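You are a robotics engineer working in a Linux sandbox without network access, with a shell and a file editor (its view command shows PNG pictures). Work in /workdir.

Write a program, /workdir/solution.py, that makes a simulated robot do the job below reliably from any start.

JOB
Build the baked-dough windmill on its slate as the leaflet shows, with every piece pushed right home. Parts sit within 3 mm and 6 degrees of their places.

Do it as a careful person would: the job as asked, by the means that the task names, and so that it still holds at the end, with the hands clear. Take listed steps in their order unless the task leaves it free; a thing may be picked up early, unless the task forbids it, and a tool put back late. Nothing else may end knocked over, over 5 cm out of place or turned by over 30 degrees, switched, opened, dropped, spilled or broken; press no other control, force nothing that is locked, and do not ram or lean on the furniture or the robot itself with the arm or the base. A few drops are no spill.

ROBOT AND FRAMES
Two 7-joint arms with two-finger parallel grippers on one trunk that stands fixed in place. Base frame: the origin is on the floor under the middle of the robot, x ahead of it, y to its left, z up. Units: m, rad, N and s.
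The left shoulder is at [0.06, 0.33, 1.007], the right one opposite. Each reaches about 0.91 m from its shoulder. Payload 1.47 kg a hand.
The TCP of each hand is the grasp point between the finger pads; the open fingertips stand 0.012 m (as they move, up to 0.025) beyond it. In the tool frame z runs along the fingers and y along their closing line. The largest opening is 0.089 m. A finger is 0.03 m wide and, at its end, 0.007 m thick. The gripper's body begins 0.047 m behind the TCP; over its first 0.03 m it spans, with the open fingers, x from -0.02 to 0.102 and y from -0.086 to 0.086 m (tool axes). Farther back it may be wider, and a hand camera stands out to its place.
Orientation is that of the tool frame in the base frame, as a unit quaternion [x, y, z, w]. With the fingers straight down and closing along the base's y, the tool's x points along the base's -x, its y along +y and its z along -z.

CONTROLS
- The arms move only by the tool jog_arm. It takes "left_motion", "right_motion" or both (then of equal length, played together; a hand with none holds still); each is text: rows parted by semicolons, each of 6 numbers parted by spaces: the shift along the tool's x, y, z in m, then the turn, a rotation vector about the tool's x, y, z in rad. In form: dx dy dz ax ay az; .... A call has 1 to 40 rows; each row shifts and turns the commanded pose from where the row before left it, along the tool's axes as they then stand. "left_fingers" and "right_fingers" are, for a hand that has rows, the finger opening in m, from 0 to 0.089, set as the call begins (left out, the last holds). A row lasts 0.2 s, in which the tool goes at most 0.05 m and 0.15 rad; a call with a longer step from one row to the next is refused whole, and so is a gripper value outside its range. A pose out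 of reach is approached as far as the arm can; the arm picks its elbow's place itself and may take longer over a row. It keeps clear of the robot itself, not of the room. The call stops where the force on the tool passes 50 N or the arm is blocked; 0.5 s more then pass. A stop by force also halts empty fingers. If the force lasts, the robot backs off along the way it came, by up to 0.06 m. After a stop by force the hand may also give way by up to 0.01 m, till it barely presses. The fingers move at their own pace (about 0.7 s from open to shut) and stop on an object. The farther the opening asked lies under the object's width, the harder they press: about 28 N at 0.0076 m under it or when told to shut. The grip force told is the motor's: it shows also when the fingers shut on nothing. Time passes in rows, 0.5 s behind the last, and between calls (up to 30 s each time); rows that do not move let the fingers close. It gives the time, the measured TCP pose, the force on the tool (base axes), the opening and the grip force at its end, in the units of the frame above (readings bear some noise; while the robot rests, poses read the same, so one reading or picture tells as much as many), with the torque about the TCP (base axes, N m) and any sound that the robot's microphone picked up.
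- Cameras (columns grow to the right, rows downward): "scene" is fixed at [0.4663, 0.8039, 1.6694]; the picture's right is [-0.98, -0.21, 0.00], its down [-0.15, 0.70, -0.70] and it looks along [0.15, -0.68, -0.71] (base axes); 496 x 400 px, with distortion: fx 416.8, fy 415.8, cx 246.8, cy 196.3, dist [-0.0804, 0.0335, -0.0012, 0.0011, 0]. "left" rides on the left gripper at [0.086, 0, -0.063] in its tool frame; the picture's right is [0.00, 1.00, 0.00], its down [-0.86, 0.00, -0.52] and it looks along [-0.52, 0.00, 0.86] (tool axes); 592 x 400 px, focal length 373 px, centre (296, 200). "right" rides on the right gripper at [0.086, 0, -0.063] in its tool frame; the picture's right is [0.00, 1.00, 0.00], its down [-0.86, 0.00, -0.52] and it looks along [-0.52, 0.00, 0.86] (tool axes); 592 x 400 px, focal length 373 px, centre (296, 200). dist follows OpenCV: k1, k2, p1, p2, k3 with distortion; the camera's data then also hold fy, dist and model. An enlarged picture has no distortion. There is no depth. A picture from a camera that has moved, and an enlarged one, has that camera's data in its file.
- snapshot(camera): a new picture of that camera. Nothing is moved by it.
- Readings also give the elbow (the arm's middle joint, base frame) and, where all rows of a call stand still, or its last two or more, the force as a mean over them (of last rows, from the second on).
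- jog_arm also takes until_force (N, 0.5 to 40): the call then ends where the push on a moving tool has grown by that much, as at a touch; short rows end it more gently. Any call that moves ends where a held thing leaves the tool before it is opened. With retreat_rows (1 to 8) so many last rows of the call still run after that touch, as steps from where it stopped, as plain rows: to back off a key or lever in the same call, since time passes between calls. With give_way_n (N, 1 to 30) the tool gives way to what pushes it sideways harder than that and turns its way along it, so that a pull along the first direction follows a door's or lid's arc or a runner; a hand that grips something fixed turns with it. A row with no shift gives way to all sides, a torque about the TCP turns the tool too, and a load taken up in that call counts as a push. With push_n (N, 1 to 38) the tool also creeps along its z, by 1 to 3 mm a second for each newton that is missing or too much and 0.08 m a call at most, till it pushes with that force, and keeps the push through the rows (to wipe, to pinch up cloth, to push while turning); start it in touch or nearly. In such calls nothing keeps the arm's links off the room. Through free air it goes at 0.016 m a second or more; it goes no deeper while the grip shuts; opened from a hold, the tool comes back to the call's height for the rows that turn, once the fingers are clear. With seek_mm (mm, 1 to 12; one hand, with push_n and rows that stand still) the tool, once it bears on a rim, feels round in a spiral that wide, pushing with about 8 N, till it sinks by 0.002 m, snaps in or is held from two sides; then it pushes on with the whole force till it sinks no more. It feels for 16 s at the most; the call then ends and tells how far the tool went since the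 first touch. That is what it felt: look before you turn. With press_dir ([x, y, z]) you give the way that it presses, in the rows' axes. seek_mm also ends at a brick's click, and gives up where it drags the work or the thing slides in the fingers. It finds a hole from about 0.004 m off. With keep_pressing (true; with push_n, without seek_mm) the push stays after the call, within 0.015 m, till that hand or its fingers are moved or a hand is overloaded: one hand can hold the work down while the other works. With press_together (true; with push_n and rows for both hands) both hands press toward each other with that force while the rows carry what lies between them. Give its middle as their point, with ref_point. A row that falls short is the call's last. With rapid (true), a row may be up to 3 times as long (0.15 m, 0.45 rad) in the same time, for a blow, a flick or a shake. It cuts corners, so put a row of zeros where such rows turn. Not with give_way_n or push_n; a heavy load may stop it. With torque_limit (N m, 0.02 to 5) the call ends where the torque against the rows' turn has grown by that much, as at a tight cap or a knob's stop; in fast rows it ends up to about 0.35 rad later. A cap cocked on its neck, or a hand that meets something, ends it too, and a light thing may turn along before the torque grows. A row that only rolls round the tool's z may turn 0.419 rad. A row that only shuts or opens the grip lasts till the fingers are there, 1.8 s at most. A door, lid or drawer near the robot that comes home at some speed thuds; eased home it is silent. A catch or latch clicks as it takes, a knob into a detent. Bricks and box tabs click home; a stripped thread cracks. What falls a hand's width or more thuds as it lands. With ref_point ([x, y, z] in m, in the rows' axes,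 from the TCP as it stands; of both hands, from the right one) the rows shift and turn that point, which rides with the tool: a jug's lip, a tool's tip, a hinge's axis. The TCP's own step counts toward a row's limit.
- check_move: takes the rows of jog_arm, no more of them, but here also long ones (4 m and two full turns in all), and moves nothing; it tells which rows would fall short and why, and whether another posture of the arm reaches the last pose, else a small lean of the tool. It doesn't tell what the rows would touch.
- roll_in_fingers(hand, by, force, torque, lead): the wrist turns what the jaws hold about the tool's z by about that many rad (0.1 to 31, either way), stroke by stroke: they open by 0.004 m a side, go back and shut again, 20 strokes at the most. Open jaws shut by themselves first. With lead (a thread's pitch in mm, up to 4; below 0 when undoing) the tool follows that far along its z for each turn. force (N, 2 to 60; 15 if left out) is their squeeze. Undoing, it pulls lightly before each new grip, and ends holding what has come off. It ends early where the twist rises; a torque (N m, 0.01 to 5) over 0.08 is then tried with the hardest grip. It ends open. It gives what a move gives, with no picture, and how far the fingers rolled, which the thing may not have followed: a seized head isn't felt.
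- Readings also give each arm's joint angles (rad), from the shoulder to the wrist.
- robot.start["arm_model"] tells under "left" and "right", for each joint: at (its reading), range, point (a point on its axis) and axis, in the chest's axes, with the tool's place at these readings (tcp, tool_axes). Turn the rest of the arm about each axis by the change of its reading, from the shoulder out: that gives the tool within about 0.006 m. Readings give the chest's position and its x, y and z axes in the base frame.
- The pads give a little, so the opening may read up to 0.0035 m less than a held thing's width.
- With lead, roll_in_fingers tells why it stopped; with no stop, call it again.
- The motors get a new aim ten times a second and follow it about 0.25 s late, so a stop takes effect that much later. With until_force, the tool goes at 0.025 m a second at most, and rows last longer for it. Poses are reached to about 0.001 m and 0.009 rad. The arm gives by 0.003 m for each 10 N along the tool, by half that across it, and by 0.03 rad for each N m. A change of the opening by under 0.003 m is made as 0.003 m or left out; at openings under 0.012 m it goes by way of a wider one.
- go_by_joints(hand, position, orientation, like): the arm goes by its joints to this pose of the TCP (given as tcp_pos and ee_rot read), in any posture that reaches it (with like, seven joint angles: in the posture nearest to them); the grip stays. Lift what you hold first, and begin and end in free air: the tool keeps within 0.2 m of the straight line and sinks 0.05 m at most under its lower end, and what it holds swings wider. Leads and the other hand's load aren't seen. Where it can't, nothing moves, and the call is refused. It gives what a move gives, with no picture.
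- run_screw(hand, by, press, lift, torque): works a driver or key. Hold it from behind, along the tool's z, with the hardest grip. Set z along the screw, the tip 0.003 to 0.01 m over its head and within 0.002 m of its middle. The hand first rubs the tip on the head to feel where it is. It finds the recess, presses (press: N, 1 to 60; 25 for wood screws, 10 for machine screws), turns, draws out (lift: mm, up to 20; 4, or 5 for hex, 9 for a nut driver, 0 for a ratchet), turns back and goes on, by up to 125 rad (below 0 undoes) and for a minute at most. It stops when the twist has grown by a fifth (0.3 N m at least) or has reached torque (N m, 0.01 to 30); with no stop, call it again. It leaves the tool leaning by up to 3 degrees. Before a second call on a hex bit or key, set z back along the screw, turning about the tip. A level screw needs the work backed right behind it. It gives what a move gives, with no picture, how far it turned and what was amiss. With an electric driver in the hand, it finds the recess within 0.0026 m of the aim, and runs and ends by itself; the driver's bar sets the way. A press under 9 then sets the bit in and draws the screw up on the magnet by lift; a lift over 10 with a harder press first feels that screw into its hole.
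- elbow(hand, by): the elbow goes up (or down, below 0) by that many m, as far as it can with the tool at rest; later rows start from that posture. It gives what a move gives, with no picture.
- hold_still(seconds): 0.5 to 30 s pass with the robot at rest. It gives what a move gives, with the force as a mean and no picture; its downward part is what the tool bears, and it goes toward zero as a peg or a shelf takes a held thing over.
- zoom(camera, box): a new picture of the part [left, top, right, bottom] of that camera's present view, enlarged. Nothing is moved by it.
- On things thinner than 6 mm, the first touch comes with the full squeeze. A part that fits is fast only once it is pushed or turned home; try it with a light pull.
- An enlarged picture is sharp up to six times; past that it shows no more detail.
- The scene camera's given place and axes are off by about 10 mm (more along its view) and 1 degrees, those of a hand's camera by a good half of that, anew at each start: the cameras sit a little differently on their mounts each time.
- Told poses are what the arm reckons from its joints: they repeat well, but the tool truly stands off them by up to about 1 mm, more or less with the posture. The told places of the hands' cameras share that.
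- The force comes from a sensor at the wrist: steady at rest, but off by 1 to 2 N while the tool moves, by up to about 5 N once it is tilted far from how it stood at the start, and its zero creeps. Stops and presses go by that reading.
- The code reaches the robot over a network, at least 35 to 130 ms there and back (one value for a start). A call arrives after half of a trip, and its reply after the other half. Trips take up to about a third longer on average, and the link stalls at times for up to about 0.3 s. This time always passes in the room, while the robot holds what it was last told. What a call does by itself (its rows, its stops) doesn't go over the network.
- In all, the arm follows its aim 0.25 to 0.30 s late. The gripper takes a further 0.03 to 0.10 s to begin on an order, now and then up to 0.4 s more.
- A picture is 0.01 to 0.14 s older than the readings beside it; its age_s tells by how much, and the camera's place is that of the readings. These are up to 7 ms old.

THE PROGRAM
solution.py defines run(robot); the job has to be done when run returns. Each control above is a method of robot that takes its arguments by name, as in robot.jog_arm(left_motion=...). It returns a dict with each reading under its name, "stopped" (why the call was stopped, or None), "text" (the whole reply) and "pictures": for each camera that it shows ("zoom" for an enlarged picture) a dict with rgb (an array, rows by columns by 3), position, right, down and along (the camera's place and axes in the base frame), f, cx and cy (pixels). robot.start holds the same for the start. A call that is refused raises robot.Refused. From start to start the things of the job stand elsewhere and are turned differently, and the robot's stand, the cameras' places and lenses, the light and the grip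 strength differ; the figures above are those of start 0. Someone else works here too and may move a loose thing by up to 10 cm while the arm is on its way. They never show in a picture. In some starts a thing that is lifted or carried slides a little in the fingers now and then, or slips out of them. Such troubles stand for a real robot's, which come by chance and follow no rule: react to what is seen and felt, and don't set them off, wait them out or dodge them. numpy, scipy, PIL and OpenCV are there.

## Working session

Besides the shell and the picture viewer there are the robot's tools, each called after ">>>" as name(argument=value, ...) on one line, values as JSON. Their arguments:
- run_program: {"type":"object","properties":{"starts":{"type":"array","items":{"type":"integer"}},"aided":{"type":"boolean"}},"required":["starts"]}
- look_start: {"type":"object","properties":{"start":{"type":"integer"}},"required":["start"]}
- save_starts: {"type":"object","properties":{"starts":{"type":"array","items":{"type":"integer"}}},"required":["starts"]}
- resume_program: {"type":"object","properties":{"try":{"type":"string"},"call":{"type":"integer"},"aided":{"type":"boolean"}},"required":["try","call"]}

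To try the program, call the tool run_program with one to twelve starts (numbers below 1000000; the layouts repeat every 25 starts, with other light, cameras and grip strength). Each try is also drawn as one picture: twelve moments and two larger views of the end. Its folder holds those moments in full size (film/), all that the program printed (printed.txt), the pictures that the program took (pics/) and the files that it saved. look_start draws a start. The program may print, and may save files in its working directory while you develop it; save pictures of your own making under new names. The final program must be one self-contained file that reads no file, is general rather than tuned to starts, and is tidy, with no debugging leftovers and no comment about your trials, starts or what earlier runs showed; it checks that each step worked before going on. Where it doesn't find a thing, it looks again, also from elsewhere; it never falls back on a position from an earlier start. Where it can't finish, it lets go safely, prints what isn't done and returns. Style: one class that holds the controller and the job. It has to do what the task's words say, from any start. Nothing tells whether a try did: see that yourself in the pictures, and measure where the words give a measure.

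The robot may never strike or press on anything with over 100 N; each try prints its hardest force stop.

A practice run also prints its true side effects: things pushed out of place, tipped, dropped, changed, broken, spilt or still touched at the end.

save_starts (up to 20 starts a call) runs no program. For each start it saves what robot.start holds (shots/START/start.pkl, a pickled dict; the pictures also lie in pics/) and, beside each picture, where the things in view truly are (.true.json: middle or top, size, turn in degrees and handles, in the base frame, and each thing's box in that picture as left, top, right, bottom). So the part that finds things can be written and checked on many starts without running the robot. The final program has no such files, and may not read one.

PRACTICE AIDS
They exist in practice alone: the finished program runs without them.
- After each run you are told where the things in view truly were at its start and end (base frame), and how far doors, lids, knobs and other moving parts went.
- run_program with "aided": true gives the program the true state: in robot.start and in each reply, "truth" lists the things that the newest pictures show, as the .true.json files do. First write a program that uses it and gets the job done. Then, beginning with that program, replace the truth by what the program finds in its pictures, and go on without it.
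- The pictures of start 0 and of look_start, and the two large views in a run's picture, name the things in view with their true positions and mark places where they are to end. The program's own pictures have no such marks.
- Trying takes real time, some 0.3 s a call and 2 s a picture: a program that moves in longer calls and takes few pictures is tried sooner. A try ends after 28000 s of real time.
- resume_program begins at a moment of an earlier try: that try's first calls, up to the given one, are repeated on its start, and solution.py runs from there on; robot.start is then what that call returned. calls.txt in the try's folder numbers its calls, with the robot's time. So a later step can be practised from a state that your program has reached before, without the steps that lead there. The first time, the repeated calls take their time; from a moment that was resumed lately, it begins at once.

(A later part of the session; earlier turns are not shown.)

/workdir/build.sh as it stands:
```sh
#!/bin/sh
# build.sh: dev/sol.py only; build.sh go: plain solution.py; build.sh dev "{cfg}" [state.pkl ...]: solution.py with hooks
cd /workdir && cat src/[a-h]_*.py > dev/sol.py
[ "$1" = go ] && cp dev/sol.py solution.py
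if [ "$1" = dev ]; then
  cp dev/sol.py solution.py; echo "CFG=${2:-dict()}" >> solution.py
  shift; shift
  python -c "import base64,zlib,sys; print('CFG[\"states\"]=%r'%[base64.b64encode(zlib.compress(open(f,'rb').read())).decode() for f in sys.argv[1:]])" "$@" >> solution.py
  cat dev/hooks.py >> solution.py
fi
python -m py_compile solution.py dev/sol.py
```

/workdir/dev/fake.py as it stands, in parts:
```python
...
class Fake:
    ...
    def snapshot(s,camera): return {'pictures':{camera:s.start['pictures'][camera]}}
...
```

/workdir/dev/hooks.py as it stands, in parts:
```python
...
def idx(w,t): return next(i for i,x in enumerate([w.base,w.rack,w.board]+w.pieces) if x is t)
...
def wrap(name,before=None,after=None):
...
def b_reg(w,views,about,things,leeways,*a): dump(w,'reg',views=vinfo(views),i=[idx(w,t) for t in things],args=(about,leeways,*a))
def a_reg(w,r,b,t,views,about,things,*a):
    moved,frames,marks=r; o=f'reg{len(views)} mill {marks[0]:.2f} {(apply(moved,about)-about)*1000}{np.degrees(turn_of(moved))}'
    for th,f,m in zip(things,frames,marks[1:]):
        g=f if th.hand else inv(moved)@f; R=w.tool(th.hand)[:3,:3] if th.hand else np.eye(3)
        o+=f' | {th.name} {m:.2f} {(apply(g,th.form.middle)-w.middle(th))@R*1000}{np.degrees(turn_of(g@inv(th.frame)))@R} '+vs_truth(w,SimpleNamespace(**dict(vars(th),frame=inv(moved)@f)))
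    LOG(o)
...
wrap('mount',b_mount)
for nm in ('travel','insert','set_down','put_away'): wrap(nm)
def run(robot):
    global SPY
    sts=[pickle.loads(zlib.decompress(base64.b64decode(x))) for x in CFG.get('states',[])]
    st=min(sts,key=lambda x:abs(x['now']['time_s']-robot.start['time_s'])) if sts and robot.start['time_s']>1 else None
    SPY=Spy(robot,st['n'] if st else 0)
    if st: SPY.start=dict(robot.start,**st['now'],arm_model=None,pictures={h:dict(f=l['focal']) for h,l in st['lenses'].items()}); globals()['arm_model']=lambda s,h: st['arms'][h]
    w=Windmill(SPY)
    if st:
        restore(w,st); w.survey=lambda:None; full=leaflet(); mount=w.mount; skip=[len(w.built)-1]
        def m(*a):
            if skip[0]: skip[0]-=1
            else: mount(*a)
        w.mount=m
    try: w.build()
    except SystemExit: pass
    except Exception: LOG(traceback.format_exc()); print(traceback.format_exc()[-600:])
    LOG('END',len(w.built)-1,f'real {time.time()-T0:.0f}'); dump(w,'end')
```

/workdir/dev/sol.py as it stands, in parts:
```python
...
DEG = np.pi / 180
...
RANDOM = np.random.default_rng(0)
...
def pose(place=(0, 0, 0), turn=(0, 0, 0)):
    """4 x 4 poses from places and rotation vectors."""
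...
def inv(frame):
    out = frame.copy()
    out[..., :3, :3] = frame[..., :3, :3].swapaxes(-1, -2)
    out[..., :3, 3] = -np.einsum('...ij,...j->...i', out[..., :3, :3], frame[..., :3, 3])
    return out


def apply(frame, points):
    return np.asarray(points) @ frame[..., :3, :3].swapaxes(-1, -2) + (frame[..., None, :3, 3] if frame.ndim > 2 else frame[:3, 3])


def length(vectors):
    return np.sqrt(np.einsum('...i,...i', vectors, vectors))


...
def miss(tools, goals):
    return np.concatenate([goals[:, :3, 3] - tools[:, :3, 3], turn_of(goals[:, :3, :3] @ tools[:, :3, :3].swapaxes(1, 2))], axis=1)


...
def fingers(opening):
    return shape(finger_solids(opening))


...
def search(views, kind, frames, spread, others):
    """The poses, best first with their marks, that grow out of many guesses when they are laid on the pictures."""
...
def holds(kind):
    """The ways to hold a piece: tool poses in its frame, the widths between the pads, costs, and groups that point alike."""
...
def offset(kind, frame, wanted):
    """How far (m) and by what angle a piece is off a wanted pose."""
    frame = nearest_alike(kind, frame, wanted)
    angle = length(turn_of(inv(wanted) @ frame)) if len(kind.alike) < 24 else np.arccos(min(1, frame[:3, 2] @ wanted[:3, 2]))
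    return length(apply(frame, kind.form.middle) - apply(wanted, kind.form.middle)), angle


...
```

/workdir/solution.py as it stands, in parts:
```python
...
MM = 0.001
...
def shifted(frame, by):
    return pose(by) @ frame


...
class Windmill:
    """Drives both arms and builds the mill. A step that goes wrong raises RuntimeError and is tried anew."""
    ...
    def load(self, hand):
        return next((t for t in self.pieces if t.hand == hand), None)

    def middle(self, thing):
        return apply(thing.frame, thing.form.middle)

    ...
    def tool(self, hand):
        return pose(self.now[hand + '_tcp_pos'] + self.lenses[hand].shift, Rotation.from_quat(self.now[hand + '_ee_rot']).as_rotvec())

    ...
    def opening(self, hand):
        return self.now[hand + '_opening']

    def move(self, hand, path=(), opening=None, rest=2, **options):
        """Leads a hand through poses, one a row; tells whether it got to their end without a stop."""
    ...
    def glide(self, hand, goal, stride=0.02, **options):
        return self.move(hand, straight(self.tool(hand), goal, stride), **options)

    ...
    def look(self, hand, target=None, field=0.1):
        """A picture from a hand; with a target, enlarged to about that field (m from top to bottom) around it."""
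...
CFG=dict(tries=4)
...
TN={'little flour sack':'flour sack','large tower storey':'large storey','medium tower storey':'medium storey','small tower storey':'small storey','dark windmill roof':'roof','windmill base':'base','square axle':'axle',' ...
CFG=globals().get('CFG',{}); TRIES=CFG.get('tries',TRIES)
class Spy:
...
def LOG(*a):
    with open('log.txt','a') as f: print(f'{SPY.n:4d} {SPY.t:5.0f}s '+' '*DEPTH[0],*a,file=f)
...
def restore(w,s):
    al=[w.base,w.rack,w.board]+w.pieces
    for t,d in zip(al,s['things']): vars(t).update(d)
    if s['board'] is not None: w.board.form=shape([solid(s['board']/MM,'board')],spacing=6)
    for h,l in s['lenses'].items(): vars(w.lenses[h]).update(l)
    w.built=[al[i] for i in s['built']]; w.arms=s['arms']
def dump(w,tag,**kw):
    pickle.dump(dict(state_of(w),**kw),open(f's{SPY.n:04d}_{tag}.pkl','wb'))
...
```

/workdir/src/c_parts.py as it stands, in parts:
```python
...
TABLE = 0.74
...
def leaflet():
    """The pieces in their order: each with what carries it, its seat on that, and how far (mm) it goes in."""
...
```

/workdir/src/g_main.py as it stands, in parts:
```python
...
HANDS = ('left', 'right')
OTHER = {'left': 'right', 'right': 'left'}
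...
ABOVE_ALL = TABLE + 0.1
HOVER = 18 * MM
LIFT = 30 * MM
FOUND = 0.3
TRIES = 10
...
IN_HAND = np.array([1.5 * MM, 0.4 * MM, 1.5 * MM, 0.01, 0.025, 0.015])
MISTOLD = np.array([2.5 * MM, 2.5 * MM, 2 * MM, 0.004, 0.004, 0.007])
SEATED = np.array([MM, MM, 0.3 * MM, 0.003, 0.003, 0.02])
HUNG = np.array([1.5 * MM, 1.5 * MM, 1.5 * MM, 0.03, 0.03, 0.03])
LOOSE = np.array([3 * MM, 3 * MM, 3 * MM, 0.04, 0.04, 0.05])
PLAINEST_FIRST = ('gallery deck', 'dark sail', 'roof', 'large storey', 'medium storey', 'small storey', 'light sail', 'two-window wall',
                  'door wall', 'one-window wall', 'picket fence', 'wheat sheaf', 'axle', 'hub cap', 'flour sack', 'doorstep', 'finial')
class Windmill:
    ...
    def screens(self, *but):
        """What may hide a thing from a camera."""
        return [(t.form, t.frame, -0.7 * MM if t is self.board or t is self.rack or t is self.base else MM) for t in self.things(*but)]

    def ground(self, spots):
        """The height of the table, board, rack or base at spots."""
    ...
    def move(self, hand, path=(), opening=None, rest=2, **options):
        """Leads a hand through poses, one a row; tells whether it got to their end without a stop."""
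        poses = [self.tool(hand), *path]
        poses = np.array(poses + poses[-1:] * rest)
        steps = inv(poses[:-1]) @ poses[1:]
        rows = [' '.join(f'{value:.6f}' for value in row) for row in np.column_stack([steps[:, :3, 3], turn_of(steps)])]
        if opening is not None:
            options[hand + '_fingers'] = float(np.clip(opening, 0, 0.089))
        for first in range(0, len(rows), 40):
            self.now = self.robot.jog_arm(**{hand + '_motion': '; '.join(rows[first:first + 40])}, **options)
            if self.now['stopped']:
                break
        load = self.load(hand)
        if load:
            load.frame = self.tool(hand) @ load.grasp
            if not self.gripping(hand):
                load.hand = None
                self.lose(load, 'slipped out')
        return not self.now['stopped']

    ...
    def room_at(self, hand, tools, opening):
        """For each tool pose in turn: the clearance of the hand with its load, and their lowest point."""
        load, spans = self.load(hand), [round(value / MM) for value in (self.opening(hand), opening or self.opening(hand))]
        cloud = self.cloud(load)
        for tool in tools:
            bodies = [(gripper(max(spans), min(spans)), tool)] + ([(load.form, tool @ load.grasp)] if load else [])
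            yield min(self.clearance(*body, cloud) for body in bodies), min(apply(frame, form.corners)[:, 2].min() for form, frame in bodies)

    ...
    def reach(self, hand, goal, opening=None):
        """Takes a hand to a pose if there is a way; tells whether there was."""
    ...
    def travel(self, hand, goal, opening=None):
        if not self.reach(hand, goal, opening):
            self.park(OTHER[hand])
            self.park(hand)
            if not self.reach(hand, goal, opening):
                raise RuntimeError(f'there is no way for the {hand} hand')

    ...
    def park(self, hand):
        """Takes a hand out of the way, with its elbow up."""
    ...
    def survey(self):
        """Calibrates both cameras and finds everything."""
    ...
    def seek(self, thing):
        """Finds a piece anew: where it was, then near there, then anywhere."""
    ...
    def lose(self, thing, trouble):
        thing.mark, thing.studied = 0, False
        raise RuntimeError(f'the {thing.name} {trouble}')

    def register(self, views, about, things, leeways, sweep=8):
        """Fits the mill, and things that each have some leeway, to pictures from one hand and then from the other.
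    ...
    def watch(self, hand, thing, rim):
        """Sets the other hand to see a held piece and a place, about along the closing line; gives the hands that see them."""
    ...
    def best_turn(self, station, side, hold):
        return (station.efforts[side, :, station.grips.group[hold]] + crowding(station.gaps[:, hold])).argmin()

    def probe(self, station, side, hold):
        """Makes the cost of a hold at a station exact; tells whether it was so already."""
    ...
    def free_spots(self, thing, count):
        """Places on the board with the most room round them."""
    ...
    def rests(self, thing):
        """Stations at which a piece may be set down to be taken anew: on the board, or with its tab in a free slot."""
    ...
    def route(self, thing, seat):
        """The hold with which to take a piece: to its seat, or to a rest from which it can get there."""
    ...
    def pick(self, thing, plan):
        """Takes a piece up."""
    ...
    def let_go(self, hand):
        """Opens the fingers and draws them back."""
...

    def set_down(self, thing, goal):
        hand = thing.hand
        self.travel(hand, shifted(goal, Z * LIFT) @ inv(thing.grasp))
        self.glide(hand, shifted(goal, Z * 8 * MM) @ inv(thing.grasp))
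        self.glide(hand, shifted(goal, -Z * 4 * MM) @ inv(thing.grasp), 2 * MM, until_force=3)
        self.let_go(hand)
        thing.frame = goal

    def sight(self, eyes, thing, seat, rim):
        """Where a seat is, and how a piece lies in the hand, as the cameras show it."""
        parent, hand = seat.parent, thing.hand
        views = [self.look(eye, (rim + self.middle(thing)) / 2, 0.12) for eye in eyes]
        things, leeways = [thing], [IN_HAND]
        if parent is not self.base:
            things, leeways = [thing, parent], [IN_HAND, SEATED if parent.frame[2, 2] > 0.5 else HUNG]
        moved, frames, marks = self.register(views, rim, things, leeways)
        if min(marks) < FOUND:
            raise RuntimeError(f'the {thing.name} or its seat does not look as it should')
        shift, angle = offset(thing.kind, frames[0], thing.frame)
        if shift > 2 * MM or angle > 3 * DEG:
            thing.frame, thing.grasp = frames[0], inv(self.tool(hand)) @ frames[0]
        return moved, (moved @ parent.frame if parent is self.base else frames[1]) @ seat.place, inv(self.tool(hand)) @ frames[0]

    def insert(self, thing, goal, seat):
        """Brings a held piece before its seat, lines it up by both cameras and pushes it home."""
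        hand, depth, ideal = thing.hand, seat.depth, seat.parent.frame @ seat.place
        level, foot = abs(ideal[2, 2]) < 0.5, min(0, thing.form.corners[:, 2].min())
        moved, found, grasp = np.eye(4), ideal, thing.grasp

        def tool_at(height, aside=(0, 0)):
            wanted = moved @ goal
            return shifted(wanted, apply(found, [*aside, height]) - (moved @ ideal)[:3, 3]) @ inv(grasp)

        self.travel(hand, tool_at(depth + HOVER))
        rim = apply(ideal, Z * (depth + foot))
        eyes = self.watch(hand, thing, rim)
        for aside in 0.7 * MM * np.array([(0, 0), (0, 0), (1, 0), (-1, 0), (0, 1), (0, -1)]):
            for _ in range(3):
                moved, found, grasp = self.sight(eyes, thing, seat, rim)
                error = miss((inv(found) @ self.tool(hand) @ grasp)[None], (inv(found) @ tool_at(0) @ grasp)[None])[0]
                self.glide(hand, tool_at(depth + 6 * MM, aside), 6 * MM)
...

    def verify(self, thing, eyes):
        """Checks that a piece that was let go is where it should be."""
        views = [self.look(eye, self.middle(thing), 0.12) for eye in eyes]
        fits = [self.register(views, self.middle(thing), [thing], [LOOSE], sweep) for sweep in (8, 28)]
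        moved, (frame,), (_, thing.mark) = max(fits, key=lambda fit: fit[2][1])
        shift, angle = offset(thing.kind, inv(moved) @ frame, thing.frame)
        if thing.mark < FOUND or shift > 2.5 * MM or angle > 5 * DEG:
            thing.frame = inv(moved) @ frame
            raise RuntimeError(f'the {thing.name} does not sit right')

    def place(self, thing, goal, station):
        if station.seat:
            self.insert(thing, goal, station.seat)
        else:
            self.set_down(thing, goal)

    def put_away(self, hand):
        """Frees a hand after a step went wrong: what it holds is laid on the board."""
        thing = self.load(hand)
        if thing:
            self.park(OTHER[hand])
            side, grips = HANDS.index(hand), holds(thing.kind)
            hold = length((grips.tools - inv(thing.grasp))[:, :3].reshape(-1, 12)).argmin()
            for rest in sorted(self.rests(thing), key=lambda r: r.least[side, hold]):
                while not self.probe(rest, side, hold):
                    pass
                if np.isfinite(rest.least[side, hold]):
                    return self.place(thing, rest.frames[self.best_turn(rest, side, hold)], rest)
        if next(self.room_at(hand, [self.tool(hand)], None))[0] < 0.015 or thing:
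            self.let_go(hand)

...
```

View /workdir/dev/v.png

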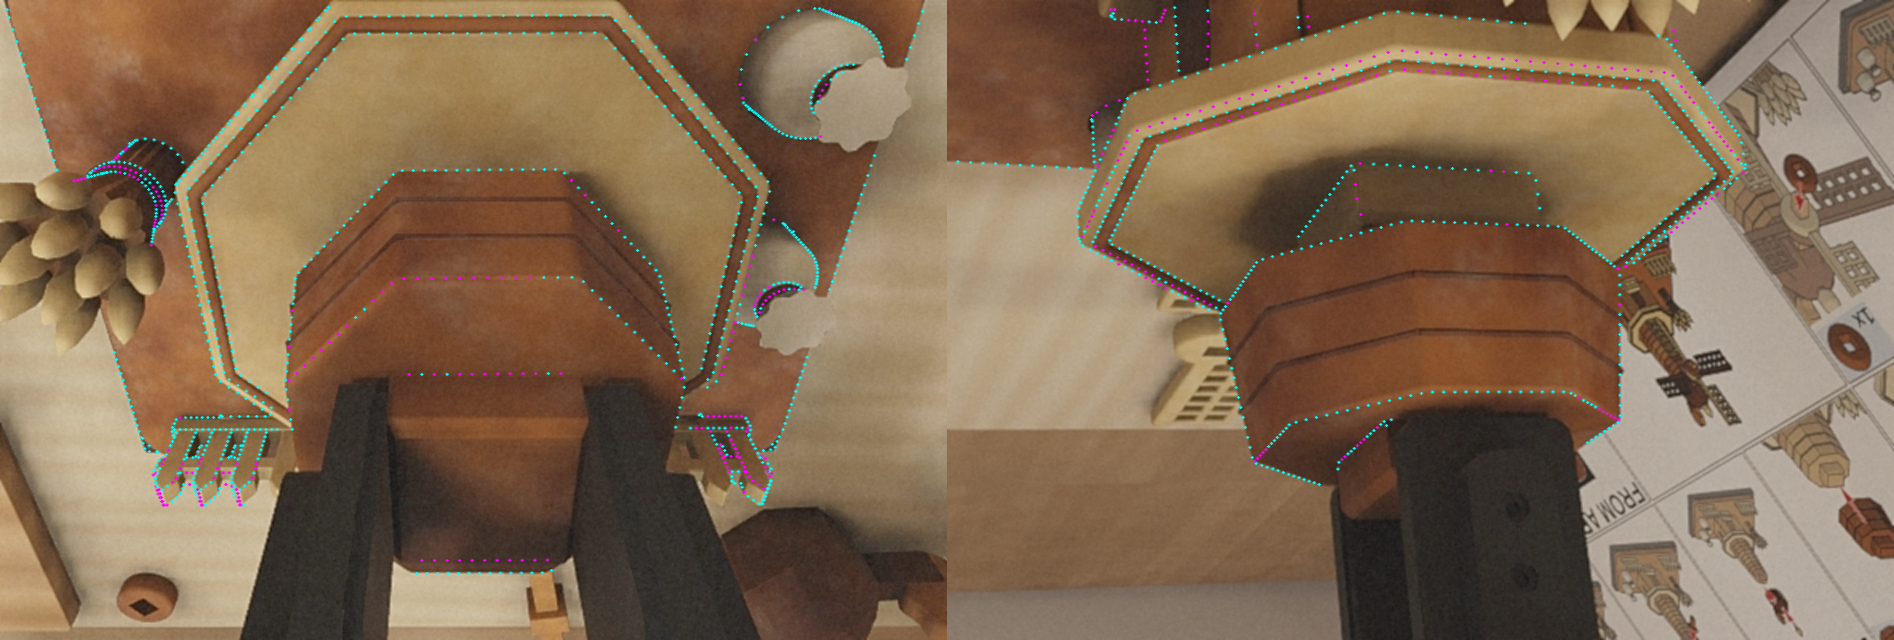

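```bash
cd /workdir && cat > dev/exp.py <<'EOF'
# usage: appended after hooks; defines run() that restores a state and calls experiment(w)
def run(robot):
    global SPY
    sts=[pickle.loads(zlib.decompress(base64.b64decode(x))) for x in CFG.get('states',[])]
    st=min(sts,key=lambda x:abs(x['now']['time_s']-robot.start['time_s']))
    SPY=Spy(robot,st['n'])
    SPY.start=dict(st['now'],**robot.start); SPY.start.update(arm_model=None,pictures={h:dict(f=l['focal']) for h,l in st['lenses'].items()}); globals()['arm_model']=lambda s,h: st['arms'][h]
    w=Windmill(SPY); restore(w,st)
    def truth(*names):
        for t in SPY.snapshot(camera='scene').get('truth',[]):
            if TN.get(t['name'],t['name']) in names: LOG('truth',t['name'],t['centre'],t['yaw'],t['tilt'])
    try: experiment(w,truth)
    except Exception: LOG(traceback.format_exc())
    dump(w,'end')
EOF
./build.sh dev "dict(cut=200)" runs/020_start1/s0309_reg.pkl && cat dev/exp.py >> solution.py && cat >> solution.py <<'EOF'
def experiment(w,truth):
    h='right'; th=w.load(h); th.hand=None
    def down(mm,f,**k):
        w.glide(h,shifted(w.tool(h),-Z*mm*MM),1*MM,until_force=f,**k); LOG('  o',w.opening(h),w.now[h+'_finger_force']); return w.tool(h)[2,3]<0.8925
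    w.look('left',w.middle(th)-Z*0.02,0.07); truth('large storey','gallery deck')
    for f in (6,9):
        if down(13,f): LOG('home by force',f); break
    else:
        w.look('left',w.middle(th)-Z*0.02,0.07)
        w.move(h,opening=0.029,rest=4); LOG('loosened',w.opening(h),w.now[h+'_finger_force']); truth('large storey')
        if down(13,4): LOG('home loosened')
    w.move(h,opening=0.039,rest=5); truth('large storey','gallery deck')
    w.look('left',w.middle(th)-Z*0.02,0.07)
EOF
echo ok
```

```text
ok
```

>>> resume_program(try="020_start1", call=311, aided=true)

```text
start 1: the program ran to its end; ended at 815 s after 11 calls; force stops 0; side effects: none; picture: runs/021_start1/film.png
truly, at the start (base frame, m): windmill base middle [0.61, 0.02, 0.763], turned -90.0 degrees; door wall middle [0.422, 0.365, 0.787], turned -90.0 degrees; two-window wall middle [0.474, 0.365, 0.787], turned -90.0 degrees; one-window wall middle [0.526, 0.365, 0.787], turned -90.0 degrees; picket fence middle [0.474, 0.255, 0.778], turned -90.0 degrees; little flour sack middle [0.479, 0.139, 0.773], turned -146.0 degrees; one-window wall middle [0.578, 0.365, 0.787], turned -90.0 degrees; picket fence middle [0.526, 0.255, 0.778], turned -90.0 degrees; little flour sack middle [0.455, 0.069, 0.773], turned 118.0 degrees; doorstep middle [0.39, 0.434, 0.763], turned -173.0 degrees; wheat sheaf middle [0.578, 0.228, 0.792], turned -90.0 degrees; gallery deck middle [0.55, -0.2, 0.765], turned -90.0 degrees; large tower storey middle [0.542, -0.336, 0.772], turned 89.0 degrees; medium tower storey middle [0.425, -0.345, 0.772], turned -120.0 degrees; small tower storey middle [0.425, -0.252, 0.772], turned -90.0 degrees; dark windmill roof middle [0.443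, -0.155, 0.776], turned -177.0 degrees
truly, at the end (base frame, m): windmill base middle [0.61, 0.02, 0.763], turned -90.0 degrees; door wall middle [0.599, 0.02, 0.795], turned 90.0 degrees; two-window wall middle [0.672, 0.02, 0.795], turned 90.0 degrees; one-window wall middle [0.636, -0.017, 0.795], turned -180.0 degrees; picket fence middle [0.539, -0.052, 0.786], turned -90.0 degrees; little flour sack middle [0.609, -0.07, 0.785], turned -146.0 degrees; one-window wall middle [0.636, 0.056, 0.795], turned -180.0 degrees; picket fence middle [0.541, 0.092, 0.786], turned -90.0 degrees; little flour sack middle [0.669, -0.07, 0.785], turned 126.0 degrees; doorstep middle [0.583, 0.02, 0.776], turned -91.0 degrees; wheat sheaf middle [0.64, 0.11, 0.8], turned -101.0 degrees; gallery deck middle [0.636, 0.02, 0.831], turned -90.0 degrees; large tower storey middle [0.637, 0.02, 0.854], turned 90.0 degrees; medium tower storey middle [0.425, -0.345, 0.772], turned -120.0 degrees; small tower storey middle [0.425, -0.252, 0.772], turned -90.0 degrees; dark windmill roof middle [0.443, -0.155, 0.776], turned -177.0 degrees
```

```bash
cd /workdir; cut -c1-330 runs/021_start1/log.txt; ls runs/021_start1/pics | tail -14 | tr '\n' ' '
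```

```text
 311   804s  truth gallery deck [0.636, 0.019, 0.831] -90.0 0
 311   804s  truth large tower storey [0.637, 0.02, 0.863] 90.0 1
 312   807s  STOP stopped in row 7 (right hand): the force on the tool changed by as much as was asked; the commanded pose now lies on the row's line, as far along as the tool got [637.9  19.4 898.8] F [-0.5, 0.5, 1.5] M [-0.05, -0.06, -0.01]
 312   807s    o 0.0285 11.8
 313   810s  STOP stopped in row 11 (right hand): the force on the tool changed by as much as was asked; the commanded pose now lies on the row's line, as far along as the tool got [638.2  19.6 898.1] F [-0.7, 0.0, 3.5] M [-0.08, -0.04, -0.01]
 313   810s    o 0.0285 11.7
 315   812s  loosened 0.0295 1.1
 316   812s  truth large tower storey [0.637, 0.02, 0.854] 90.0 0
 317   813s  STOP stopped in row 5 (right hand): the force on the tool changed by as much as was asked; the commanded pose now lies on the row's line, as far along as the tool got [637.9  19.5 896. ] F [-0.6, 0.2, 1.3] M [-0.04, -0.05, 0.0]
 317   813s    o 0.0295 0.9
 319   815s  truth gallery deck [0.636, 0.02, 0.831] -90.0 0
 319   815s  truth large tower storey [0.637, 0.02, 0.854] 90.0 0
359_zoom.json 359_zoom.png 360_scene.json 360_scene.png 363_zoom.json 363_zoom.png 365_scene.json 365_scene.png 368_scene.json 368_scene.png 369_zoom.json 369_zoom.png 
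```

```bash
cd /workdir
python - <<'EOF'
p='src/g_main.py'; s=open(p).read()
a=s.index("    def set_down(self, thing, goal):"); b=s.index("    def verify(self")
s=s[:a]+'''    def set_down(self, thing, goal):
        hand = thing.hand
        self.travel(hand, shifted(goal, Z * LIFT) @ inv(thing.grasp))
        self.glide(hand, shifted(goal, Z * 12 * MM) @ inv(thing.grasp))
        self.glide(hand, shifted(goal, -Z * 4 * MM) @ inv(thing.grasp), 2 * MM, until_force=3)
        self.let_go(hand)
        thing.frame = goal

    def slides(self, views, thing):
        """The likeliest poses of a piece that may have slid between the fingers."""
        pivot = self.tool(thing.hand) @ pose(Z * 0.012)
        moves = RANDOM.normal(size=(3000, 6)) * SLID
        fits = search(views, thing.kind, pivot @ pose(moves[:, :3], moves[:, 3:]) @ inv(pivot) @ thing.frame, [MM] * 3 + [0.02] * 3, self.screens(thing))
        return [frame for _, frame in fits[:2] if np.any(np.greater(offset(thing.kind, frame, thing.frame), (2 * MM, 3 * DEG)))]

    def sight(self, eyes, thing, goal, seat, anew=False):
        """The tool pose at which a held piece would be home and the axes of its seat, as the cameras show them."""
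        parent, hand, ideal = seat.parent, thing.hand, seat.parent.frame @ seat.place
        rim = self.rim(thing, seat)
        views, fits = [self.look(eye, (rim + self.middle(thing)) / 2, 0.12) for eye in eyes], []
        things, leeways = [thing], [IN_HAND]
        if parent is not self.base:
            things, leeways = [thing, parent], [IN_HAND, SEATED if parent.frame[2, 2] > 0.5 else HUNG]
        held = thing.frame
        for thing.frame in [held, *(self.slides(views, thing) if anew else ())]:
            moved, frames, marks = self.register(views, rim, things, leeways)
            fits.append((marks[1] + (0.04 if thing.frame is held else 0), moved, frames, marks))
        _, moved, frames, marks = max(fits, key=lambda fit: fit[0])
        thing.frame = held
        if min(marks) < FOUND:
            raise RuntimeError(f'the {thing.name} or its seat does not look as it should')
        if anew and np.any(np.greater(offset(thing.kind, frames[0], held), (2 * MM, 3 * DEG))):
            thing.frame, thing.grasp = frames[0], inv(self.tool(hand)) @ frames[0]
        found = (moved @ parent.frame if parent is self.base else frames[1]) @ seat.place
        return shifted(moved @ goal, (found - moved @ ideal)[:3, 3]) @ inv(frames[0]) @ self.tool(hand), found[:3, :3]

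    def rim(self, thing, seat):
        """Where a piece first meets its seat."""
        return apply(seat.parent.frame @ seat.place, Z * (seat.depth + min(0, thing.form.corners[:, 2].min())))

    def short_of(self, thing, home, axes):
        """By what shift and turn, in the axes of its seat, a held piece is off its place."""
        return (miss((home @ thing.grasp)[None], thing.frame[None])[0].reshape(2, 3) @ axes).ravel()

    def lower_in(self, thing, seat, home, axes):
        """Presses a piece down into its seat; tells whether it may be let go.

        The grip narrows a socket, so a piece that has one only comes down the last of the way as the fingers open.
        """
        self.glide(thing.hand, shifted(home, axes[:, 2] * -3 * MM), 2 * MM, until_force=7 if seat.parent is self.base else 4)
        return self.short_of(thing, home, axes)[2] < (seat.depth + MM if thing.form.holes else 3 * MM)

    def slide_in(self, eyes, thing, goal, seat, home, axes):
        """Pushes a piece level into its seat, by stages, as the tower gives way sooner than a push can be felt; tells whether it is home."""
        for height in (seat.depth - 5 * MM, seat.depth / 2 - 3 * MM, -0.7 * MM):
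            self.glide(thing.hand, shifted(home, axes[:, 2] * height), 2 * MM, until_force=4)
            if self.short_of(thing, *self.sight(eyes, thing, goal, seat))[2] > height + 2.5 * MM:
                return False
        return True

    def insert(self, thing, goal, seat):
        """Brings a held piece before its seat, lines it up by both cameras and pushes it home."""
        hand, ideal = thing.hand, seat.parent.frame @ seat.place
        level = abs(ideal[2, 2]) < 0.5
        self.travel(hand, shifted(goal, ideal[:3, 2] * (seat.depth + HOVER)) @ inv(thing.grasp))
        eyes = self.watch(hand, thing, self.rim(thing, seat))
        for aside in DITHER:
            for count in range(4):
                home, axes = self.sight(eyes, thing, goal, seat, count == 0)
                error = self.short_of(thing, home, axes)
                home = shifted(home, axes @ aside + Z * (0.3 * MM if level else 0))
                self.glide(hand, shifted(home, axes[:, 2] * (seat.depth + 6 * MM)), 6 * MM)
                if length(error[:2] - aside[:2]) < (0.8 if level else 1.5) * MM and length(error[3:]) < 0.02:
                    break
            if self.slide_in(eyes, thing, goal, seat, home, axes) if level else self.lower_in(thing, seat, home, axes):
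                self.let_go(hand)
                thing.frame = ideal
                return self.verify(thing, eyes)
            self.glide(hand, shifted(self.tool(hand), axes[:, 2] * (seat.depth + 10 * MM - self.short_of(thing, home, axes)[2])), 3 * MM)
        raise RuntimeError(f'the {thing.name} does not go in')

'''+s[b:]
s=s.replace("MISTOLD = np.array","SLID = np.array([5 * MM, 0.3 * MM, 5 * MM, 0.01, 0.15, 0.02])\nMISTOLD = np.array")
s=s.replace("PLAINEST_FIRST = (","DITHER = 0.7 * MM * np.array([0 * X, 0 * X, X, -X, Y, -Y])\nPLAINEST_FIRST = (")
a=s.index("    def put_away(self, hand):"); b=s.index("def run(robot):")
s=s[:a]+'''    def put_away(self, thing):
        """Lays a held piece on the board: in a steady stance if the hold allows one, else as it hangs."""
        side, grips = HANDS.index(thing.hand), holds(thing.kind)
        hold = length((grips.tools - inv(thing.grasp))[:, :3].reshape(-1, 12)).argmin()
        self.park(OTHER[thing.hand])
        for rest in sorted(self.rests(thing), key=lambda r: r.least[side, hold] + (5 if r.seat else 0)):
            while not self.probe(rest, side, hold):
                pass
            if np.isfinite(rest.least[side, hold]):
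                return self.place(thing, rest.frames[self.best_turn(rest, side, hold)], rest)
        self.abandon(thing)

    def abandon(self, thing):
        """Lowers a piece from the parked hand until it or the hand meets the board, and lets it go."""
        hand = thing.hand
        self.park(OTHER[hand])
        self.park(hand)
        for spot in self.free_spots(thing, 6):
            if self.reach(hand, shifted(self.tool(hand), [*spot, ABOVE_ALL + 2 * thing.form.radius] - self.middle(thing))):
                self.glide(hand, shifted(self.tool(hand), Z * (TABLE - self.middle(thing)[2])), 4 * MM, until_force=4)
                break
        self.let_go(hand)
        thing.mark = 0

    def clear_hands(self):
        """Draws empty hands back from whatever they are close to."""
        for hand in HANDS:
            if not self.load(hand) and next(self.room_at(hand, [self.tool(hand)], None))[0] < 0.015:
                self.let_go(hand)

    def mount(self, name, carrier, place, depth):
        """One step of the leaflet, tried until the piece sits right."""
        seat = SimpleNamespace(parent=next(t for t in self.built if t.name == carrier), place=place, depth=depth)
        spares = [t for t in self.pieces if t.name == name and not any(t is b for b in self.built)]
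        thing = min(spares, key=lambda t: length(self.middle(t) - apply(seat.parent.frame, place[:3, 3])))
        for _ in range(TRIES):
            try:
                self.clear_hands()
                if thing.hand:
                    self.put_away(thing)
                if thing.mark < FOUND + 0.1 and not thing.studied:
                    self.seek(thing)
                plan = self.route(thing, seat)
                self.pick(thing, plan)
                self.place(thing, plan.goal, plan.target)
                if plan.target.seat is seat:
                    return self.built.append(thing)
            except (RuntimeError, self.robot.Refused) as trouble:
                print(f'Trying again: {trouble}.')
        raise RuntimeError(f'the {name} could not be mounted')

    def finish(self):
        """Leaves both hands empty and out of the way."""
        self.clear_hands()
        for hand in HANDS:
            if self.load(hand):
                self.abandon(self.load(hand))
            self.park(hand)

    def build(self):
        try:
            self.survey()
            for name, carrier, seat, depth in leaflet():
                self.mount(name, carrier, seat, depth * MM)
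        except (RuntimeError, self.robot.Refused) as trouble:
            print(f'Stopped: {trouble}. Not mounted: {", ".join(name for name, *_ in leaflet()[len(self.built) - 1:])}.')
        try:
            self.finish()
        except (RuntimeError, self.robot.Refused) as trouble:
            print(f'The hands could not be put away: {trouble}.')


'''+s[b:]
s=s.replace('''                load.hand = None
                self.lose(load, 'slipped out')''','''                load.hand, place = None, self.middle(load)
                load.frame = shifted(load.frame, Z * (self.ground(place[:2]) + 0.01 - place[2]))
                self.lose(load, 'slipped out')''')
open(p,'w').write(s)
p='dev/hooks.py'; s=open(p).read()
s=s.replace("for nm in ('travel','insert','set_down','put_away'): wrap(nm)","""for nm in ('travel','insert','set_down'): wrap(nm)
for nm in ('put_away','abandon'): wrap(nm,lambda w,t,nm=nm:LOG(nm,t.name))
def a_sight(w,r,b,t,eyes,th,*a): e=w.short_of(th,*r); LOG('short',e[:3]*1000,np.degrees(e[3:]),'F',w.now[th.hand+'_force'],t)
wrap('sight',lambda w,e,th,goal,seat,*a:dump(w,'sight',i=idx(w,th),goal=goal,seat=(idx(w,seat.parent),seat.place,seat.depth)) if CFG.get('sights') else 0,a_sight)
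_mount=Windmill.mount
def soft_mount(w,name,*a):
    try: _mount(w,name,*a)
    except RuntimeError as e:
        if name not in CFG.get('optional',()): raise
        print('SKIPPED',name); w.finish()
Windmill.mount=soft_mount""")
s=s.replace("skip=[len(w.built)-1]","skip=[1+max([i for i,l in enumerate(full) if any(b.name==l[0] for b in w.built) and (i==0 or full[i-1][0]!=l[0] or sum(b.name==l[0] for b in w.built)>1)],default=-1)]")
s=s.replace("def a_reg(w,r,b,t,views,about,things,*a):\n","def a_reg(w,r,b,t,views,about,things,*a):\n    if len(a)>1 and a[1]>8 and r[2][1]>0.45: return\n")
open(p,'w').write(s)
EOF
./build.sh dev "dict(tries=4,optional=('doorstep','flour sack','wheat sheaf','picket fence','finial'))"
```

```text
(no output)
```

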